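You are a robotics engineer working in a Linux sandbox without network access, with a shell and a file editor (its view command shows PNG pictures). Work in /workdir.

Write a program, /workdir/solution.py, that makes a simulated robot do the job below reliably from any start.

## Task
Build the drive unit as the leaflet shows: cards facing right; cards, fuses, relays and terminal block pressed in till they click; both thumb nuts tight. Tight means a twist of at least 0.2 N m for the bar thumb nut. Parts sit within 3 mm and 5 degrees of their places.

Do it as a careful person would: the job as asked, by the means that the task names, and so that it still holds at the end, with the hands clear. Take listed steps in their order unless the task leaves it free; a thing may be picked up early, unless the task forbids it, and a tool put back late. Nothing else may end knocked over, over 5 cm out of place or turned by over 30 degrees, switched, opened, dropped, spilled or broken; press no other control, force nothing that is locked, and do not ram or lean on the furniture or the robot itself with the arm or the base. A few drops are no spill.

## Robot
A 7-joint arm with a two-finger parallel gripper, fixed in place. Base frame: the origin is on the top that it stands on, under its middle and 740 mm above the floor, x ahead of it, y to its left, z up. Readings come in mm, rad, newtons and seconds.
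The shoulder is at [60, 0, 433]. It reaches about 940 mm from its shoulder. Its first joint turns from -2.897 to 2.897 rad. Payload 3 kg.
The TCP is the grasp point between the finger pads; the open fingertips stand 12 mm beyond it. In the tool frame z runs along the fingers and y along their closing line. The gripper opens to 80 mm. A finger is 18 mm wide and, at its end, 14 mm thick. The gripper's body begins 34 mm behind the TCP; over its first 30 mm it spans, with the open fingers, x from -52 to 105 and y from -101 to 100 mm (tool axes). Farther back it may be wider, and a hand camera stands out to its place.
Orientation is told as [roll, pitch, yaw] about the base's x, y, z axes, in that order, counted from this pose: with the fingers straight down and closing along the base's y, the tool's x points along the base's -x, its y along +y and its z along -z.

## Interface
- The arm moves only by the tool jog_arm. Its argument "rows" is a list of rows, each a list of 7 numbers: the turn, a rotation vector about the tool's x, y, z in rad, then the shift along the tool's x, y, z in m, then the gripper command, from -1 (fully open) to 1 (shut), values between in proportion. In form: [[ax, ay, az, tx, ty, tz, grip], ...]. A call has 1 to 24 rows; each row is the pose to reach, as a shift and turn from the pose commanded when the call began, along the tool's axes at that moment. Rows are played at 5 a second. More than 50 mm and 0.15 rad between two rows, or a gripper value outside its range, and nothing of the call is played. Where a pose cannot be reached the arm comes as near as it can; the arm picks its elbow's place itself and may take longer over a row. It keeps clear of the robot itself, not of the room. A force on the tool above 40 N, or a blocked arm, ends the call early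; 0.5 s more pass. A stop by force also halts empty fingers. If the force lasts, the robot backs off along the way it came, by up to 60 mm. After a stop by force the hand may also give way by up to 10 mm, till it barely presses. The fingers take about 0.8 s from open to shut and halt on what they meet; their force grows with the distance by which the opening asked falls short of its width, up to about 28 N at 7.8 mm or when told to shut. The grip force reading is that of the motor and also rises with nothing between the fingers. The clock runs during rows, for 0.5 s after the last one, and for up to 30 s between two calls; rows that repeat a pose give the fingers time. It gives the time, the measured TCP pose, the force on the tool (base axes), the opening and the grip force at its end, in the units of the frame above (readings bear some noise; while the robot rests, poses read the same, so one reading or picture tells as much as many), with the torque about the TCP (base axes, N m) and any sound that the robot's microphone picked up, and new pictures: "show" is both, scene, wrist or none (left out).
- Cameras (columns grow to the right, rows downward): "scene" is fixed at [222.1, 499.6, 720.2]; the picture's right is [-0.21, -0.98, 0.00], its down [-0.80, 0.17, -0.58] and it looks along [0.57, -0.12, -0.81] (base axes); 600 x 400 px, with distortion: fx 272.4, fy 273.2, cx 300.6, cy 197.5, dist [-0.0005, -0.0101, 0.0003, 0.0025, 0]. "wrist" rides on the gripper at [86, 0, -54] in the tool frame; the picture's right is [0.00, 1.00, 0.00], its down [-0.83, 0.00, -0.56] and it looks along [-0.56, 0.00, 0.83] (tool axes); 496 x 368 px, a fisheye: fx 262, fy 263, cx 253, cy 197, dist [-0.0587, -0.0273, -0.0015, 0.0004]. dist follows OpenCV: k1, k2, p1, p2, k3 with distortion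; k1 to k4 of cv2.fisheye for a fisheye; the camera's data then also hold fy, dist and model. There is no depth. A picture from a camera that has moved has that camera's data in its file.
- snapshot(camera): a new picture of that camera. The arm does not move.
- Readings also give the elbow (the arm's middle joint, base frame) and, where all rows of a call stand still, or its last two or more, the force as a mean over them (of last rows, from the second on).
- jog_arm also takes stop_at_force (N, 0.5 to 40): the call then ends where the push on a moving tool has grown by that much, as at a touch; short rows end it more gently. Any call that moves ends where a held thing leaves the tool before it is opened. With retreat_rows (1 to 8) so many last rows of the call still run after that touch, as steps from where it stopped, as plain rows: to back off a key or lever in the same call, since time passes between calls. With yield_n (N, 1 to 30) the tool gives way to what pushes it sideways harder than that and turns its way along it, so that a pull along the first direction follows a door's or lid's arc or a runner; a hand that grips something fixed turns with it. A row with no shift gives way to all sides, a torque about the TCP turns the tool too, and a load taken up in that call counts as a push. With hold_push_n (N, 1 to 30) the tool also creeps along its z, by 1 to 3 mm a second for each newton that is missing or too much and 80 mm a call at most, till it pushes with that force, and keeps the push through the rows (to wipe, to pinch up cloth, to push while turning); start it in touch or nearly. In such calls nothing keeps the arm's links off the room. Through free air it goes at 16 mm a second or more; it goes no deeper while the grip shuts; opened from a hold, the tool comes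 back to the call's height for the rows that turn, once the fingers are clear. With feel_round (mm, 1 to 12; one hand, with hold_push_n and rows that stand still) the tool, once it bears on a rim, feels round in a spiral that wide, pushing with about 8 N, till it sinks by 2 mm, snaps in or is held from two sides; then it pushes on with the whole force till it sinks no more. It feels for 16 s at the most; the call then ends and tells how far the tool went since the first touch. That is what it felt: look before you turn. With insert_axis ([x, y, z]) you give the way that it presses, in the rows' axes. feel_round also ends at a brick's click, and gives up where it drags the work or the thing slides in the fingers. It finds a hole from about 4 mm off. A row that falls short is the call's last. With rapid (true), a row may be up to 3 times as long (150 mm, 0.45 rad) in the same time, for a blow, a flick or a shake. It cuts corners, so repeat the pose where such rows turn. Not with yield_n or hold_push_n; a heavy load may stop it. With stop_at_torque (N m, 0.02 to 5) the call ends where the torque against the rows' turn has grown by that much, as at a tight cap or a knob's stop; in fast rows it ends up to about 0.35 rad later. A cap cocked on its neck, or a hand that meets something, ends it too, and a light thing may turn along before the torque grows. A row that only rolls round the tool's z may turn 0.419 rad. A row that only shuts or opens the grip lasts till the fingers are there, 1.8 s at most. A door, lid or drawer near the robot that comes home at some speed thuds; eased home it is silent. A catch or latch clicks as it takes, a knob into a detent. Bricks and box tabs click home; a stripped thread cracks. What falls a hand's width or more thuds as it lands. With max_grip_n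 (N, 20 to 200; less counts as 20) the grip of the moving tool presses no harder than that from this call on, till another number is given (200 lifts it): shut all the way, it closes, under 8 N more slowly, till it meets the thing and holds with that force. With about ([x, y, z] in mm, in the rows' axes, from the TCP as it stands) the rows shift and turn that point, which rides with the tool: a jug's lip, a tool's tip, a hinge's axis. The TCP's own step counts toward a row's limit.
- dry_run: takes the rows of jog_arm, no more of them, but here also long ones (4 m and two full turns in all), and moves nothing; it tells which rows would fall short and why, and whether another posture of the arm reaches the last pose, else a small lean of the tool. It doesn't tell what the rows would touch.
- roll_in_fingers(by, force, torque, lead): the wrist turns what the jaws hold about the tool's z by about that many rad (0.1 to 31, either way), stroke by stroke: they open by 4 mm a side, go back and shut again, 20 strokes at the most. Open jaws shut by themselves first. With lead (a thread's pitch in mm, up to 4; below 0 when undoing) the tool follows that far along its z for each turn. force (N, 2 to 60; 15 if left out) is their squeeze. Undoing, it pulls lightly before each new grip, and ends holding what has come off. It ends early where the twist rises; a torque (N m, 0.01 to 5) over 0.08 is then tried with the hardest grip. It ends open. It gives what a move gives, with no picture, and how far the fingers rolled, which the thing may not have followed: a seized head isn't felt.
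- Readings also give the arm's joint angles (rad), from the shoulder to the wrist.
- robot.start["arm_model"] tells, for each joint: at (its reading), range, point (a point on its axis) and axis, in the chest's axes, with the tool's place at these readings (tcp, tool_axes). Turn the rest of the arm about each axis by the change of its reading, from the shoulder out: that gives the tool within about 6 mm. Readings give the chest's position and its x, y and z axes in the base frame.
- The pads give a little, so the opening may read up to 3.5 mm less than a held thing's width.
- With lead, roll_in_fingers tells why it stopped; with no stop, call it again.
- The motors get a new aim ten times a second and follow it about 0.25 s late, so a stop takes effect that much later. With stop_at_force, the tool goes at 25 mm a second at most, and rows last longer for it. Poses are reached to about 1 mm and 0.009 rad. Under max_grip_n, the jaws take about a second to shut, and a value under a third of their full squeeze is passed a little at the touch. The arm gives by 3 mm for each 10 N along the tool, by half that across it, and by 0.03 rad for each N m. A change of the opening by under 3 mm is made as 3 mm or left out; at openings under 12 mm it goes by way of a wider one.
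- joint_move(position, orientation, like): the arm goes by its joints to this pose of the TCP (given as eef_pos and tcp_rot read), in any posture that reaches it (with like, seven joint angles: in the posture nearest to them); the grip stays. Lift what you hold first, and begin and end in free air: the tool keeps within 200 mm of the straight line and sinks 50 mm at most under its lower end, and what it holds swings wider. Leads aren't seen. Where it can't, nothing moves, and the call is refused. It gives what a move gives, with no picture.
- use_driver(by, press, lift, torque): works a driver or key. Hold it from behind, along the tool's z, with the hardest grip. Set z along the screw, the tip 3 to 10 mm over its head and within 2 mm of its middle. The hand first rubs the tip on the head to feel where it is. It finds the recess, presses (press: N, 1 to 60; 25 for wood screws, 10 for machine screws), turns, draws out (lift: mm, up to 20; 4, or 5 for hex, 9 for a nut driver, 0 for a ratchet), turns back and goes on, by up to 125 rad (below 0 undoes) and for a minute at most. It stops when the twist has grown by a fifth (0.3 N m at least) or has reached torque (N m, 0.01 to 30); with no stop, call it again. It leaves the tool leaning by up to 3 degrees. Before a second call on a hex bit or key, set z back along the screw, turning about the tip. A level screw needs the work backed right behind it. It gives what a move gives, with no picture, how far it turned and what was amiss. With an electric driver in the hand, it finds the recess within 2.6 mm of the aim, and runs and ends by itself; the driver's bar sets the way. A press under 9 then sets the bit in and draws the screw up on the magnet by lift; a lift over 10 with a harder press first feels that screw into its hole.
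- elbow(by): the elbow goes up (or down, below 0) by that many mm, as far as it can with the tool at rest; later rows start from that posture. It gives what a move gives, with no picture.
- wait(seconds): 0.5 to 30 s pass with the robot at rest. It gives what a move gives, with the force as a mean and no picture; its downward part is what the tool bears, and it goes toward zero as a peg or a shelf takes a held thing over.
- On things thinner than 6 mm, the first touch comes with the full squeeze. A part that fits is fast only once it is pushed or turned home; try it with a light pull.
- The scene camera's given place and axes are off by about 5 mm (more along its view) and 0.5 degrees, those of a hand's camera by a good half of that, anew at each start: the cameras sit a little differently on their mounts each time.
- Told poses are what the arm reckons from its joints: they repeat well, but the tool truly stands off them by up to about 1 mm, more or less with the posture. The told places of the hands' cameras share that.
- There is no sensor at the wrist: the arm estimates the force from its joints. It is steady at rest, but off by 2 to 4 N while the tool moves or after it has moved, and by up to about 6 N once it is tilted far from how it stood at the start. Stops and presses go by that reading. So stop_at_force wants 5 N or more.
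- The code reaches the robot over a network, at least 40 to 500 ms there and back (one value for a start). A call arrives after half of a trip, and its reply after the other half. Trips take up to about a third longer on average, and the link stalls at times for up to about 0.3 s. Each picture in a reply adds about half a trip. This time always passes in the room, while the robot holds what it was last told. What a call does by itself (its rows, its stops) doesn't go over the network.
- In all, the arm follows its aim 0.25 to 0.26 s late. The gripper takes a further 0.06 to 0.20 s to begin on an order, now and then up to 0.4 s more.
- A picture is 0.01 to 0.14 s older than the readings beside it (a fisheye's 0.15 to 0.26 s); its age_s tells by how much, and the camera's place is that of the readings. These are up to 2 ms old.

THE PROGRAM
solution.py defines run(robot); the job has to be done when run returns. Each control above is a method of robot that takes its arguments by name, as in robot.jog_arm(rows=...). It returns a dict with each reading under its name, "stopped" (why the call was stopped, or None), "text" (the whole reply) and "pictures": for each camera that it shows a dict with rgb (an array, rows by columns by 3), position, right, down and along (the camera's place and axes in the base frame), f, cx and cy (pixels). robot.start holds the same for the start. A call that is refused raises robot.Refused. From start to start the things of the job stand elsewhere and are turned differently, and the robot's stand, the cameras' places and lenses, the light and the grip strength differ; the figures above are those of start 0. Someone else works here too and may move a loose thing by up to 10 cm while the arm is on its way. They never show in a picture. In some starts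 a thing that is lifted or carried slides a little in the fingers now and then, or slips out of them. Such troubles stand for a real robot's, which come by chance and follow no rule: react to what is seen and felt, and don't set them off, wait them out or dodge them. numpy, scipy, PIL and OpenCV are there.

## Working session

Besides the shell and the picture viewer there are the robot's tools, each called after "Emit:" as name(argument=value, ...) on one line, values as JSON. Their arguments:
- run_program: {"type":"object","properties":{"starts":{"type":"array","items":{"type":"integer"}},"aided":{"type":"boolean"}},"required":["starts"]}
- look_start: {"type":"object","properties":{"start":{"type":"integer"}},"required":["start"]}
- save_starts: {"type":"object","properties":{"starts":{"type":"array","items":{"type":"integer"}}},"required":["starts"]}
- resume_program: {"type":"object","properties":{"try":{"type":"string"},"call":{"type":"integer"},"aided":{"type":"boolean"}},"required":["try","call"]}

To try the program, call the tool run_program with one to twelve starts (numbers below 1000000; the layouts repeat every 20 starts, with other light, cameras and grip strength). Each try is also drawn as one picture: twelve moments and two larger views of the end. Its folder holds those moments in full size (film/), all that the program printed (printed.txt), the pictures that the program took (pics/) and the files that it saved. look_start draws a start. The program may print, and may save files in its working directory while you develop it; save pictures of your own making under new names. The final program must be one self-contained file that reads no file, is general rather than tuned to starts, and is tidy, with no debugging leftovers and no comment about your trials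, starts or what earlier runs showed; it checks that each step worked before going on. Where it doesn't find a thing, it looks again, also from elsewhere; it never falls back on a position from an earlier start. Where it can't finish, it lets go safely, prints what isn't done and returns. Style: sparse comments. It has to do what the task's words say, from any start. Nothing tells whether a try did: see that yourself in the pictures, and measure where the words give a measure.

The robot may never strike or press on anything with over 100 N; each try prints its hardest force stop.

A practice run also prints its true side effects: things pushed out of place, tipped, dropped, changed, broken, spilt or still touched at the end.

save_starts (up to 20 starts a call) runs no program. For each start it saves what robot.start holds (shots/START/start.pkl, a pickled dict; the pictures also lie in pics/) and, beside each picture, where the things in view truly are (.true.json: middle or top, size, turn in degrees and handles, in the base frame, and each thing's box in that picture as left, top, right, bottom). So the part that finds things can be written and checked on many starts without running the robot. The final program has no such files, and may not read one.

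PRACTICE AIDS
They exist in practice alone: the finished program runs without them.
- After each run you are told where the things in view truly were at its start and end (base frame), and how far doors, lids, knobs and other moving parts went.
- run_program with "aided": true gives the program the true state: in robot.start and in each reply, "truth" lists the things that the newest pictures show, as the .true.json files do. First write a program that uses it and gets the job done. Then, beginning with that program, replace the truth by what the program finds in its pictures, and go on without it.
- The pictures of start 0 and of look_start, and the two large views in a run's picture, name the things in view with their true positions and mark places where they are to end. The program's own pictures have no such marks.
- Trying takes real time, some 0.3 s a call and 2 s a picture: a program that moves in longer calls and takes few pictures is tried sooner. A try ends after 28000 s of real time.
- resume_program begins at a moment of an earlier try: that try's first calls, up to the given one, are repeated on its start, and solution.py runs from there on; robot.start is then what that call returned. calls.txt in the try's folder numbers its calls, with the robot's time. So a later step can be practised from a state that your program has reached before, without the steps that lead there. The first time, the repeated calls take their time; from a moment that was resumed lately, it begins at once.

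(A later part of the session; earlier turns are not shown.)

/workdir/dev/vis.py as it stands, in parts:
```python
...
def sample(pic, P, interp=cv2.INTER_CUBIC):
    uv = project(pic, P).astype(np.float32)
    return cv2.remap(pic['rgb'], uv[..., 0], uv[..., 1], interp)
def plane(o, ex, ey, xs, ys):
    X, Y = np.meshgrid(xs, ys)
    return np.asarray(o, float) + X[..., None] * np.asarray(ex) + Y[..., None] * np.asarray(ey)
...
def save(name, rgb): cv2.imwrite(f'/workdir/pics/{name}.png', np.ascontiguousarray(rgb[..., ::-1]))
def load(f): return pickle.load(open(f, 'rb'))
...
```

View /workdir/start0/pics/000_scene.png

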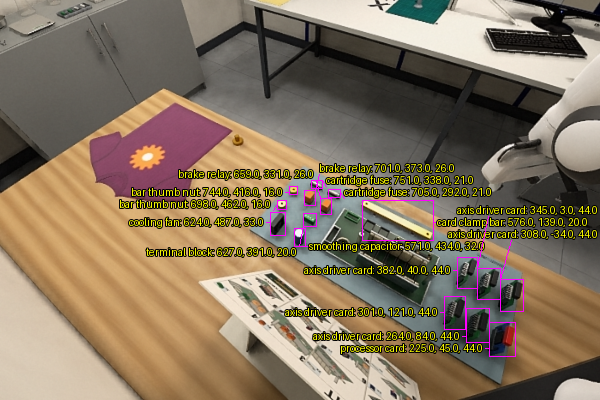

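```bash
cd /workdir; python -c "
import pickle,json,glob,numpy as np
s=pickle.load(open('shots/5/start.pkl','rb'))
for k,v in s.items():
    if k!='pictures': print(k,v)
print(glob.glob('shots/5/*'),glob.glob('shots/5/pics/*'))
for f in glob.glob('shots/5/pics/*true.json'): print(f,open(f).read()[:2500])
"; cat runs/007_start2/printed.txt | head -80
```

```text
stopped None
text time: 0.0
eef_pos: [448.7, -184.9, 336.0]
tcp_rot: [0.0, 0.0, 0.0]
ft_force: [0.0, 0.0, 0.0]
ft_torque: [0.0, 0.0, 0.0]
grip_width: 79.9
finger_force: 0.0
joint angles: [0.243, -0.272, -0.695, 2.571, -0.243, 0.796, -0.262]
elbow: [50.0, -57.1, 754.0]
chest position: [0.0, -0.1, 433.0]
chest axes: [[1.0, -0.0004, 0.0], [0.0004, 1.0, 0.0], [0.0, 0.0, 1.0]]
time 0.0
eef_pos [448.7, -184.9, 336.0]
tcp_rot [0.0, 0.0, 0.0]
ft_force [0.0, 0.0, 0.0]
ft_torque [0.0, 0.0, 0.0]
grip_width 79.9
finger_force 0.0
joint angles [0.243, -0.272, -0.695, 2.571, -0.243, 0.796, -0.262]
elbow [50.0, -57.1, 754.0]
chest position [0.0, -0.1, 433.0]
chest axes [[1.0, -0.0004, 0.0], [0.0004, 1.0, 0.0], [0.0, 0.0, 1.0]]
arm_model {'at': [0.2426, -0.27175, -0.69499, 2.57139, -0.24312, 0.79552, -0.26267], 'range': [[-2.86234, 2.86234], [-1.72788, 1.72788], [-2.86234, 2.86234], [0.10472, 3.03687], [-2.86234, 2.86234], [-0.57596, 3.12414], [-3.64774, 2.07694]], 'point': [[60.0, 0.0, 0.0], [60.0, 0.0, 0.0], [-22.3, -20.4, 304.4], [49.6, -57.0, 321.4], [363.6, -161.9, 110.0], [363.6, -161.9, 110.0], [448.6, -184.7, 3.0]], 'axis': [[0.0, 0.0, 1.0], [-0.2403, 0.9707, 0.0], [-0.2605, -0.0645, 0.9633], [0.4143, 0.8938, 0.1719], [0.6901, -0.1853, -0.6996], [0.2592, 0.9658, -0.0001], [0.0003, -0.0002, -1.0]], 'slides': [False, False, False, False, False, False, False], 'tcp': [448.6, -184.7, -97.0], 'tool_axes': [[-1.0, -0.0004, -0.0003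], [-0.0004, 1.0, -0.0002], [0.0003, -0.0002, -1.0]]}
['shots/5/start.pkl', 'shots/5/pics'] ['shots/5/pics/000_wrist.true.json', 'shots/5/pics/000_scene.png', 'shots/5/pics/000_wrist.json', 'shots/5/pics/000_scene.json', 'shots/5/pics/000_scene.true.json', 'shots/5/pics/000_wrist.png']
shots/5/pics/000_wrist.true.json {"time_s": 0.0, "things": [{"name": "smoothing capacitor", "centre": [710.0, -97.0, 32.0], "size": [30.0, 30.0, 48.0], "yaw": 0.0, "tilt": 0, "foot_top_z": [8.0, 56.0], "box": [291, 228, 310, 256]}, {"name": "cooling fan", "centre": [785.0, -97.0, 33.0], "size": [15.0, 50.0, 50.0], "yaw": 0.0, "tilt": 0, "foot_top_z": [8.0, 58.0], "box": [282, 257, 310, 279]}, {"name": "card clamp bar", "centre": [505.0, -309.0, 20.0], "size": [213.0, 22.0, 8.0], "yaw": 0.0, "tilt": 0, "foot_top_z": [16.0, 24.0], "box": [152, 72, 196, 197]}, {"name": "cartridge fuse", "centre": [705.0, -292.0, 21.0], "size": [38.0, 10.0, 10.0], "yaw": 0.0, "tilt": 0, "foot_top_z": [16.0, 26.0], "box": [195, 228, 204, 245]}, {"name": "cartridge fuse", "centre": [770.0, -292.0, 21.0], "size": [38.0, 10.0, 10.0], "yaw": 0.0, "tilt": 0, "foot_top_z": [16.0, 26.0], "box": [200, 250, 207, 267]}, {"name": "brake relay", "centre": [700.0, -232.0, 26.0], "size": [22.0, 28.0, 36.0], "yaw": 0.0, "tilt": 0, "foot_top_z": [8.0, 44.0], "box": [221, 227, 237, 247]}, {"name": "brake relay", "centre": [760.0, -232.0, 26.0], "size": [22.0, 28.0, 36.0], "yaw": 0.0, "tilt": 0, "foot_top_z": [8.0, 44.0], "box": [223, 248, 239, 268]}, {"name": "terminal block", "centre": [720.0, -167.0, 20.0], "size": [36.0, 14.0, 24.0], "yaw": 0.0, "tilt": 0, "foot_top_z": [8.0, 32.0], "box": [260, 232, 267, 253]}, {"name": "processor card", "centre": [191.0, -127.0, 44.0], "size": [12.0, 70.0, 72.0], "yaw": 0.0, "tilt": 2, "foot_top_z":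 [8.0, 80.0], "box": [267, -60, 332, -37]}, {"name": "axis driver card", "centre": [246.0, -127.0, 44.0], "size": [18.0, 70.0, 72.0], "yaw": 0.0, "tilt": 3, "foot_top_z": [7.0, 80.0], "box": [269, -37, 333, -11]}, {"name": "axis driver card", "centre": [298.0, -127.0, 44.0], "size": [18.0, 70.0, 72.0], "yaw": 0.0, "tilt": 3, "foot_top_z": [7.0, 80.0], "box": [270, -6, 332, 17]}, {"name": "axis driver card", "centre": [194.0, -242.0, 44.0], "size": [18.0, 70.0, 72.0], "yaw": 0.0, "tilt": 3, "foot_top_z": [7.0, 80.0], "box": [176, -60, 241, -35]}, {"name": "axis driver card", "centre": [246.0, -242.0, 44.0], "size": [18.0, 70.0, 72.0], "yaw": 0.0, "tilt": 3, "foot_top_z": [7.0, 80.0], "box": [176, -36, 240, -12]}, {"name": "axis driver card", "centre": [298.0, -242.0, 44.0], "size": [18.0, 70.0, 72.0], "yaw": 0.0, "tilt": 3, "foot_top_z": [7.0, 80.0], "box": [177, -6, 239, 16]}, {"name": "bar thumb nut", "centre": [820.0, -232.0, 16.0], "size": [26.0, 26.0, 16.0], "yaw": 0.0, "tilt": 0, "foot_top
shots/5/pics/000_scene.true.json {"time_s": 0.0, "things": [{"name": "smoothing capacitor", "centre": [710.0, -97.0, 32.0], "size": [30.0, 30.0, 48.0], "yaw": 0.0, "tilt": 0, "foot_top_z": [8.0, 56.0], "box": [314, 75, 324, 92]}, {"name": "cooling fan", "centre": [785.0, -97.0, 33.0], "size": [15.0, 50.0, 50.0], "yaw": 0.0, "tilt": 0, "foot_top_z": [8.0, 58.0], "box": [326, 61, 341, 82]}, {"name": "card clamp bar", "centre": [505.0, -309.0, 20.0], "size": [213.0, 22.0, 8.0], "yaw": 0.0, "tilt": 0, "foot_top_z": [16.0, 24.0], "box": [294, 140, 347, 189]}, {"name": "cartridge fuse", "centre": [705.0, -292.0, 21.0], "size": [38.0, 10.0, 10.0], "yaw": 0.0, "tilt": 0, "foot_top_z": [16.0, 26.0], "box": [355, 116, 365, 126]}, {"name": "cartridge fuse", "centre": [770.0, -292.0, 21.0], "size":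 [38.0, 10.0, 10.0], "yaw": 0.0, "tilt": 0, "foot_top_z": [16.0, 26.0], "box": [368, 105, 378, 114]}, {"name": "brake relay", "centre": [700.0, -232.0, 26.0], "size": [22.0, 28.0, 36.0], "yaw": 0.0, "tilt": 0, "foot_top_z": [8.0, 44.0], "box": [340, 103, 352, 118]}, {"name": "brake relay", "centre": [760.0, -232.0, 26.0], "size": [22.0, 28.0, 36.0], "yaw": 0.0, "tilt": 0, "foot_top_z": [8.0, 44.0], "box": [351, 92, 363, 107]}, {"name": "terminal block", "centre": [720.0, -167.0, 20.0], "size": [36.0, 14.0, 24.0], "yaw": 0.0, "tilt": 0, "foot_top_z": [8.0, 32.0], "box": [330, 90, 340, 103]}, {"name": "processor card", "centre": [191.0, -127.0, 44.0], "size": [12.0, 70.0, 72.0], "yaw": 0.0, "tilt": 2, "foot_top_z": [8.0, 80.0], "box": [193, 178, 214, 201]}, {"name": "axis driver card", "centre": [246.0, -127.0, 44.0], "size": [18.0, 70.0, 72.0], "yaw": 0.0, "tilt": 3, "foot_top_z": [7.0, 80.0], "box": [207, 166, 228, 190]}, {"name": "axis driver card", "centre": [298.0, -127.0, 44.0], "size": [18.0, 70.0, 72.0], "yaw": 0.0, "tilt": 3, "foot_top_z": [7.0, 80.0], "box": [221, 155, 241, 178]}, {"name": "axis driver card", "centre": [194.0, -242.0, 44.0], "size": [18.0, 70.0, 72.0], "yaw": 0.0, "tilt": 3, "foot_top_z": [7.0, 80.0], "box": [218, 205, 239, 228]}, {"name": "axis driver card", "centre": [246.0, -242.0, 44.0], "size": [18.0, 70.0, 72.0], "yaw": 0.0, "tilt": 3, "foot_top_z": [7.0, 80.0], "box": [232, 192, 252, 215]}, {"name": "axis driver card", "centre": [298.0, -242.0, 44.0], "size": [18.0, 70.0, 72.0], "yaw": 0.0, "tilt": 3, "foot_top_z": [7.0, 80.0], "box": [247, 181, 265, 204]}, {"name": "bar thumb nut", "centre": [820.0, -232.0, 16.0], "size": [26.0, 26.0, 16.0], "yaw": 0.0, "tilt": 0, "foot_top_
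0 [561.3, 195.5, 100.6] [561.2 195.2 100. ] [0.541, 0.618, -0.14, 2.197, 0.244, 0.342, -0.588]
1 [448.6, 124.7, 70.1] [448.1 124.5  70. ] [0.271, 0.546, 0.003, 2.585, -0.173, 0.012, -1.909]
2 [589.7, 266.1, 70.5] [589.5 265.9  70. ] [0.38, 0.78, 0.073, 1.965, -0.136, 0.4, -1.796]
3 [690.7, 348.3, 60.7] [690.6 348.7  60. ] [0.635, 1.108, -0.168, 1.325, 0.229, 0.728, -0.4]
4 [648.2, 348.7, 50.7] [648.2 348.7  50. ] [0.447, 1.019, 0.098, 1.529, -0.148, 0.6, -1.735]
5 [642.5, 360.2, 70.5] [642.5 360.   70. ] [0.332, 0.998, 0.251, 1.541, -0.356, 0.649, -2.642]
6 [623.8, 408.5, 80.5] [623.4 408.8  80. ] [0.538, 0.983, 0.103, 1.503, -0.14, 0.663, -1.651]
7 [613.5, 447.7, 80.6] [612.8 447.7  80. ] [0.812, 1.031, -0.161, 1.414, 0.216, 0.71, -0.22]
8 [559.6, 493.8, 90.1] [559.8 493.6  90. ] [0.894, 0.981, -0.136, 1.482, 0.182, 0.689, -0.105]
9 [574.0, 507.7, 90.6] [573.9 507.8  90. ] [0.695, 1.037, 0.108, 1.361, -0.141, 0.75, -1.503]
10 [559.5, 468.6, 90.4] [559.5 468.2  90. ] [0.48, 0.963, 0.311, 1.566, -0.415, 0.677, -2.585]
11 [675.1, 463.9, 61.1] [675.  463.2  60. ] [0.721, 1.314, -0.134, 0.913, 0.157, 0.922, -0.194]
12 [345.6, 75.5, 104.7] [346.2  75.  105. ] [0.286, 0.34, -0.068, 2.95, -0.154, -0.15, -1.983]
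13 [326.6, 55.6, 105.0] [326.4  55.2 105. ] [1.655, 0.686, -0.951, 2.827, 1.784, 0.555, -3.348]
14 [355.1, 80.0, 110.1] [355.3  79.2 110. ] [0.236, 0.325, 0.148, 2.913, 0.463, -0.106, -3.658]
15 [345.3, 75.9, 105.0] [346.2  75.  105. ] [0.192, 0.344, 0.169, 2.939, 0.4, -0.148, -2.923]
16 [343.5, 65.3, 104.5] [343.6  65.4 105. ] [0.094, 0.403, 0.393, 2.801, 1.335, -0.157, -2.18]
17 [264.6, 157.2, 109.6] [264.9 156.3 110. ] [1.833, 0.473, -0.737, 2.847, 1.784, 0.318, -1.948]
18 [264.3, 156.8, 109.3] [264.9 156.3 110. ] [1.799, 0.461, -0.709, 2.845, 1.791, 0.3, -3.009]
[2.208, 0.18, -1.457, 3.002, 0.995, 0.215, -2.587]
-314 58 0 would fall short: row 1, 2 (row 1: joint 4 at its end (1 is at the shoulder); short by 96.0 mm and 1.169 rad; no clear posture reaches the last pose from here)
-314 58 90 would fall short: row 1, 2 (row 1: joint 4 at its end (1 is at the shoulder); short by 96.0 mm and 0.0 rad; no clear posture reaches the last pose from here)
-314 58 179 would fall short: row 1, 2 (row 1: joint 4 at its end (1 is at the shoulder); short by 96.0 mm and 1.169 rad; no clear posture reaches the last pose from here)
-314 58 -89 would fall short: row 1, 2 (row 1: the arm would meet the robot's body; short by 96.0 mm and 2.339 rad; no clear posture reaches the last pose from here)
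-259 58 0 would fall short: row 1, 2 (row 1: the arm would meet the robot's body; short by 47.0 mm and 0.908 rad; no clear posture reaches the last pose from here; it does with the tool turned by [-0.262, 0.0, 0.0] rad about the base axes)
-259 58 90 would fall short: row 1, 2 (row 1: joint 4 at its end (1 is at the shoulder); short by 48.0 mm and 0.0 rad; another posture of the arm reaches the last pose)
-259 58 179 would fall short: row 1, 2 (row 1: the arm would meet the robot's body; short by 47.0 mm and 0.873 rad; another posture of the arm reaches the last pose)
-259 58 -89 would fall short: row 1, 2 (row 1: the arm would meet the robot's body; short by 47.0 mm and 1.78 rad; another posture of the arm reaches the last pose)
-311 -57 0 would fall short: row 1, 2 (row 1: joint 4 at its end (1 is at the shoulder); short by 71.0 mm and 0.89 rad; another posture of the arm reaches the last pose)
-311 -57 90 would fall short: row 1 (row 1: joint 4 at its end (1 is at the shoulder); short by 72.0 mm and 0.0 rad; another posture of the arm reaches the last pose)
-311 -57 179 would fall short: row 1, 2 (row 1: joint 4, 7 at its end (1 is at the shoulder); short by 73.0 mm and 0.908 rad; another posture of the arm reaches the last pose)
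-311 -57 -89 would fall short: row 1, 2 (row 1: joint 4 at its end (1 is at the shoulder); short by 71.0 mm and 1.763 rad; another posture of the arm reaches the last pose)
time: 135.1
eef_pos: [272.8, 117.1, 165.4]
tcp_rot: [0.002, 0.0, 2.354]
ft_force: [-0.4, -1.0, 2.1]
ft_torque: [0.23, 0.07, -0.12]
grip_width: 80.0
finger_force: 0.0
joint angles: [2.487, 0.597, -1.452, 3.032, 1.524, 0.593, -2.808]
elbow: [-37.8, 177.9, 689.0]
out of reach, approached as far as the 
time: 136.0
eef_pos: [272.9, 117.1, 165.3]
tcp_rot: [0.002, 0.0, 2.354]
ft_force: [-0.5, -0.9, 2.2]
ft_torque: [0.24, 0.07, -0.13]
grip_width: 80.0
finger_force: 0.1
joint angles: [2.487, 0.597, -1.452, 3.03, 1.524, 0.593, -2.808]
elbow: [-37.0, 178.3, 689.3]
out of reach, approached as far as the a
19 [272.9, 117.1, 165.3] [220.4 111.8 110. ] [2.487, 0.597, -1.452, 3.03, 1.524, 0.593, -2.808]
time: 139.4
eef_pos: [272.9, 117.1, 165.3]
tcp_rot: [0.002, 0.0, 2.354]
ft_force: [-0.4, -1.0, 2.2]
ft_torque: [0.24, 0.06, -0.13]
grip_width: 80.0
finger_force: 0.0
joint angles: [2.487, 0.597, -1.452, 3.03, 1.524, 0.593, -2.808]
elbow: [-37.0, 178.3, 689.3]
out of reach, approached as far as the a
time: 140.3
eef_pos: [272.9, 117.1, 165.3]
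tcp_rot: [0.002, 0.0, 2.354]
ft_force: [-0.3, -1.0, 2.1]
ft_torque: [0.24, 0.08, -0.13]
grip_width: 80.0
finger_force: 0.1
joint angles: [2.487, 0.597, -1.452, 3.03, 1.524, 0.593, -2.808]
elbow: [-37.0, 178.3, 689.3]
out of reach, approached as far as the a
20 [272.9, 117.1, 165.3] [220.4 111.8 110. ] [2.487, 0.597, -1.452, 3.03, 1.524, 0.593, -2.808]
time: 143.7
eef_pos: [272.9, 117.1, 165.3]
tcp_rot: [0.002, 0.0, 2.354]
ft_force: [-0.5, -0.9, 2.1]
ft_torque: [0.23, 0.07, -0.13]
grip_width: 80.0
```

```bash
cd /workdir; ls runs/007_start2 runs/007_start2/film pics; python -c "
import pickle,numpy as np
for i in range(20):
    s=pickle.load(open(f'shots/{i}/start.pkl','rb'))
    print(i,np.round(s['eef_pos']),np.round(s['tcp_rot'],2),np.round(s['joint angles'],2),np.round(s['chest position'],1),np.round(s['pictures']['scene']['position']),round(s['pictures']['scene']['f']),s['pictures']['scene']['rgb'].shape, s['pictures']['scene'].get('model'))
"
```

```text
pics:
a.png
b0.png
b1.png
b2.png
sc0.png
sc12.png
sc18.png
sc6.png
wr.png

runs/007_start2:
calls.txt
film
film.png
pics
printed.txt
solution.py
v00.pkl
v01.pkl
v02.pkl
v03.pkl
v04.pkl
v05.pkl
v06.pkl
v07.pkl
v08.pkl
v09.pkl
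v10.pkl
v11.pkl
v12.pkl
v13.pkl
v14.pkl
v15.pkl
v16.pkl
v17.pkl
v18.pkl
v19.pkl
v20.pkl
v21.pkl

runs/007_start2/film:
00_0s.png
01_13s.png
02_25s.png
03_39s.png
04_52s.png
05_64s.png
06_79s.png
07_94s.png
08_106s.png
09_119s.png
10_133s.png
11_146s.png
0 [485. -21. 268.] [-0. -0. -0.] [ 0.28 -0.07 -0.34  2.64 -0.05  0.57 -0.01] [2.00e-01 0.00e+00 4.33e+02] [222. 500. 720.] 272 (400, 600, 3) radial
1 [452. 331. 309.] [0. 0. 0.] [0.7  0.07 0.   2.33 0.   0.74 0.7 ] [-1.000e-01  2.000e-01  4.331e+02] [ 401. -498.  721.] 320 (400, 600, 3) radial
2 [338. 341. 268.] [0. 0. 0.] [ 0.86 -0.03  0.03  2.59  0.    0.58  0.89] [-0.000e+00 -2.000e-01  4.331e+02] [ 402. -498.  721.] 258 (400, 600, 3) radial
3 [ 470. -151.  262.] [-0. -0.  0.] [-0.35 -0.02 -0.01  2.61 -0.    0.56 -0.36] [-1.000e-01  1.000e-01  4.331e+02] [222. 498. 720.] 324 (400, 600, 3) radial
4 [485. -75. 290.] [0. 0. 0.] [ 0.46 -0.13 -0.65  2.61 -0.13  0.65 -0.08] [ -0.   -0.  432.9] [220. 497. 561.] 237 (400, 600, 3) radial
5 [ 449. -185.  336.] [0. 0. 0.] [ 0.24 -0.27 -0.7   2.57 -0.24  0.8  -0.26] [ 0.00e+00 -1.00e-01  4.33e+02] [ 221. -499.  720.] 246 (400, 600, 3) radial
6 [146. 409. 334.] [ 0.  0. -0.] [ 1.33 -0.24  0.03  2.62  0.01  0.77  1.36] [1.000e-01 1.000e-01 4.332e+02] [ 398. -498.  721.] 276 (400, 600, 3) radial
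7 [508. 236. 298.] [0. 0. 0.] [ 0.48  0.07  0.01  2.36 -0.    0.71  0.48] [-2.000e-01 -1.000e-01  4.329e+02] [ 399. -498.  720.] 319 (400, 600, 3) radial
8 [251. 414. 312.] [ 0. -0.  0.] [ 1.09 -0.09  0.05  2.52  0.01  0.71  1.13] [-1.00e-01 -0.00e+00  4.33e+02] [401. 499. 720.] 321 (400, 600, 3) radial
9 [353. 333. 319.] [0. 0. 0.] [ 0.82 -0.14  0.03  2.55  0.    0.73  0.84] [-2.00e-01  0.00e+00  4.33e+02] [ 399. -497.  721.] 319 (400, 600, 3) radial
10 [511. 228. 261.] [0. 0. 0.] [ 0.46  0.15  0.    2.38 -0.    0.62  0.47] [-2.000e-01 -1.000e-01  4.329e+02] [222. 498. 720.] 280 (400, 600, 3) radial
11 [150. 448. 339.] [0. 0. 0.] [ 1.32 -0.14  0.05  2.49  0.01  0.79  1.36] [  0.   -0.  432.8] [ 400. -496.  720.] 250 (400, 600, 3) radial
12 [ 461. -145.  261.] [0. 0. 0.] [-0.35 -0.05  0.    2.64  0.    0.55 -0.35] [-0.000e+00  2.000e-01  4.331e+02] [221. 498. 720.] 282 (400, 600, 3) radial
13 [478.  81. 275.] [0. 0. 0.] [ 0.14 -0.08  0.06  2.64  0.01  0.59  0.18] [-0.00e+00 -1.00e-01  4.33e+02] [221. 498. 561.] 297 (400, 600, 3) radial
14 [ 436. -182.  344.] [-0.  0.  0.] [ 0.18 -0.33 -0.64  2.6  -0.27  0.83 -0.25] [-2.00e-01 -1.00e-01  4.33e+02] [ 222. -498.  560.] 248 (400, 600, 3) radial
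15 [ 394. -355.  270.] [ 0.  0. -0.] [-0.77  0.08 -0.05  2.44  0.01  0.62 -0.82] [-2.000e-01 -1.000e-01  4.329e+02] [ 220. -648.  720.] 277 (400, 600, 3) radial
16 [432. 322. 259.] [0. 0. 0.] [ 0.7   0.12  0.02  2.43 -0.    0.6   0.72] [ -0.    0.  433.1] [ 221. -498.  720.] 321 (400, 600, 3) radial
17 [472. 111. 332.] [0. 0. 0.] [ 0.23 -0.21  0.04  2.59  0.01  0.76  0.26] [-1.000e-01  1.000e-01  4.329e+02] [221. 499. 720.] 325 (400, 600, 3) radial
18 [352. 419. 326.] [ 0. -0.  0.] [ 0.95  0.04  0.01  2.32 -0.    0.78  0.96] [-1.000e-01 -1.000e-01  4.329e+02] [ 400. -497.  721.] 248 (400, 600, 3) radial
19 [471. 119. 291.] [-0.  0.  0.] [ 0.24 -0.12  0.04  2.62  0.01  0.64  0.27] [-0.00e+00  1.00e-01  4.33e+02] [222. 498. 721.] 294 (400, 600, 3) radial
```

```bash
cd /workdir/dev; cat > kits.py <<'E'
import numpy as np, json, pickle
def kit(i):
    i%=20
    if i in (2,10,16): return (452.5,261.5,np.pi/4)
    if i==12: return (523.2,190.2,np.pi/4)
    if i in (5,14,15): return (505,-185,0.)
    return (488.3,226.3,np.pi/4)
E
python -c "
from vis import *; from kits import *; import json
ims=[]
for i in range(20):
    s=load(f'../shots/{i}/start.pkl'); x,y,a=kit(i); ex=np.array([np.cos(a),np.sin(a),0]); ey=np.array([-np.sin(a),np.cos(a),0])
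    xs=np.arange(-560,640,3.); ys=np.arange(560,-340,-3.)
    im=sample(s['pictures']['scene'],plane((x,y,0),ex,ey,xs,ys)); cv2.putText(im,str(i),(5,25),0,.8,(255,255,0),2); ims.append(im)
    for c in ('scene','wrist'):
        for t in json.load(open(f'../shots/{i}/pics/000_{c}.true.json'))['things']:
            if not any(k in t['name'] for k in ('card','fuse','relay','nut','capac','fan','terminal')):
                d=np.array(t['centre'])-(x,y,0); print(i,t['name'],round(d@ex),round(d@ey),t['size'],t['yaw']-np.degrees(a))
save('a',np.vstack([np.hstack(ims[k:k+4]) for k in range(0,20,4)]))
"; grep -h -m2 "out of reach" ../runs/007_start2/*.txt ../runs/006*/*.txt | cut -c1-400; tail -30 ../runs/007_start2/calls.txt | cut -c1-300
```

```text
11 drive unit leaflet -7 308 [420.0, 193.0, 265.0] 15.0
11 drive unit leaflet -7 308 [420.0, 193.0, 265.0] 15.0
out of reach, approached as far as the 
out of reach, approached as far as the a
96 128.5 s wait
97 128.8 s snapshot
98 130.3 s jog_arm
99 130.5 s dry_run
100 130.7 s dry_run
101 130.9 s dry_run
102 131.1 s dry_run
103 131.3 s dry_run
104 131.5 s dry_run
105 131.7 s dry_run
106 131.9 s dry_run
107 132.1 s dry_run
108 132.3 s dry_run
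109 132.6 s dry_run
110 132.8 s dry_run
111 133.7 s jog_arm
112 135.1 s jog_arm
113 136.0 s jog_arm
114 137.2 s wait
115 137.4 s snapshot
116 138.5 s jog_arm
117 139.4 s jog_arm
118 140.3 s jog_arm
119 141.6 s wait
120 141.8 s snapshot
121 142.8 s jog_arm
122 143.7 s jog_arm
123 144.6 s jog_arm
124 145.8 s wait
125 146.0 s snapshot
```

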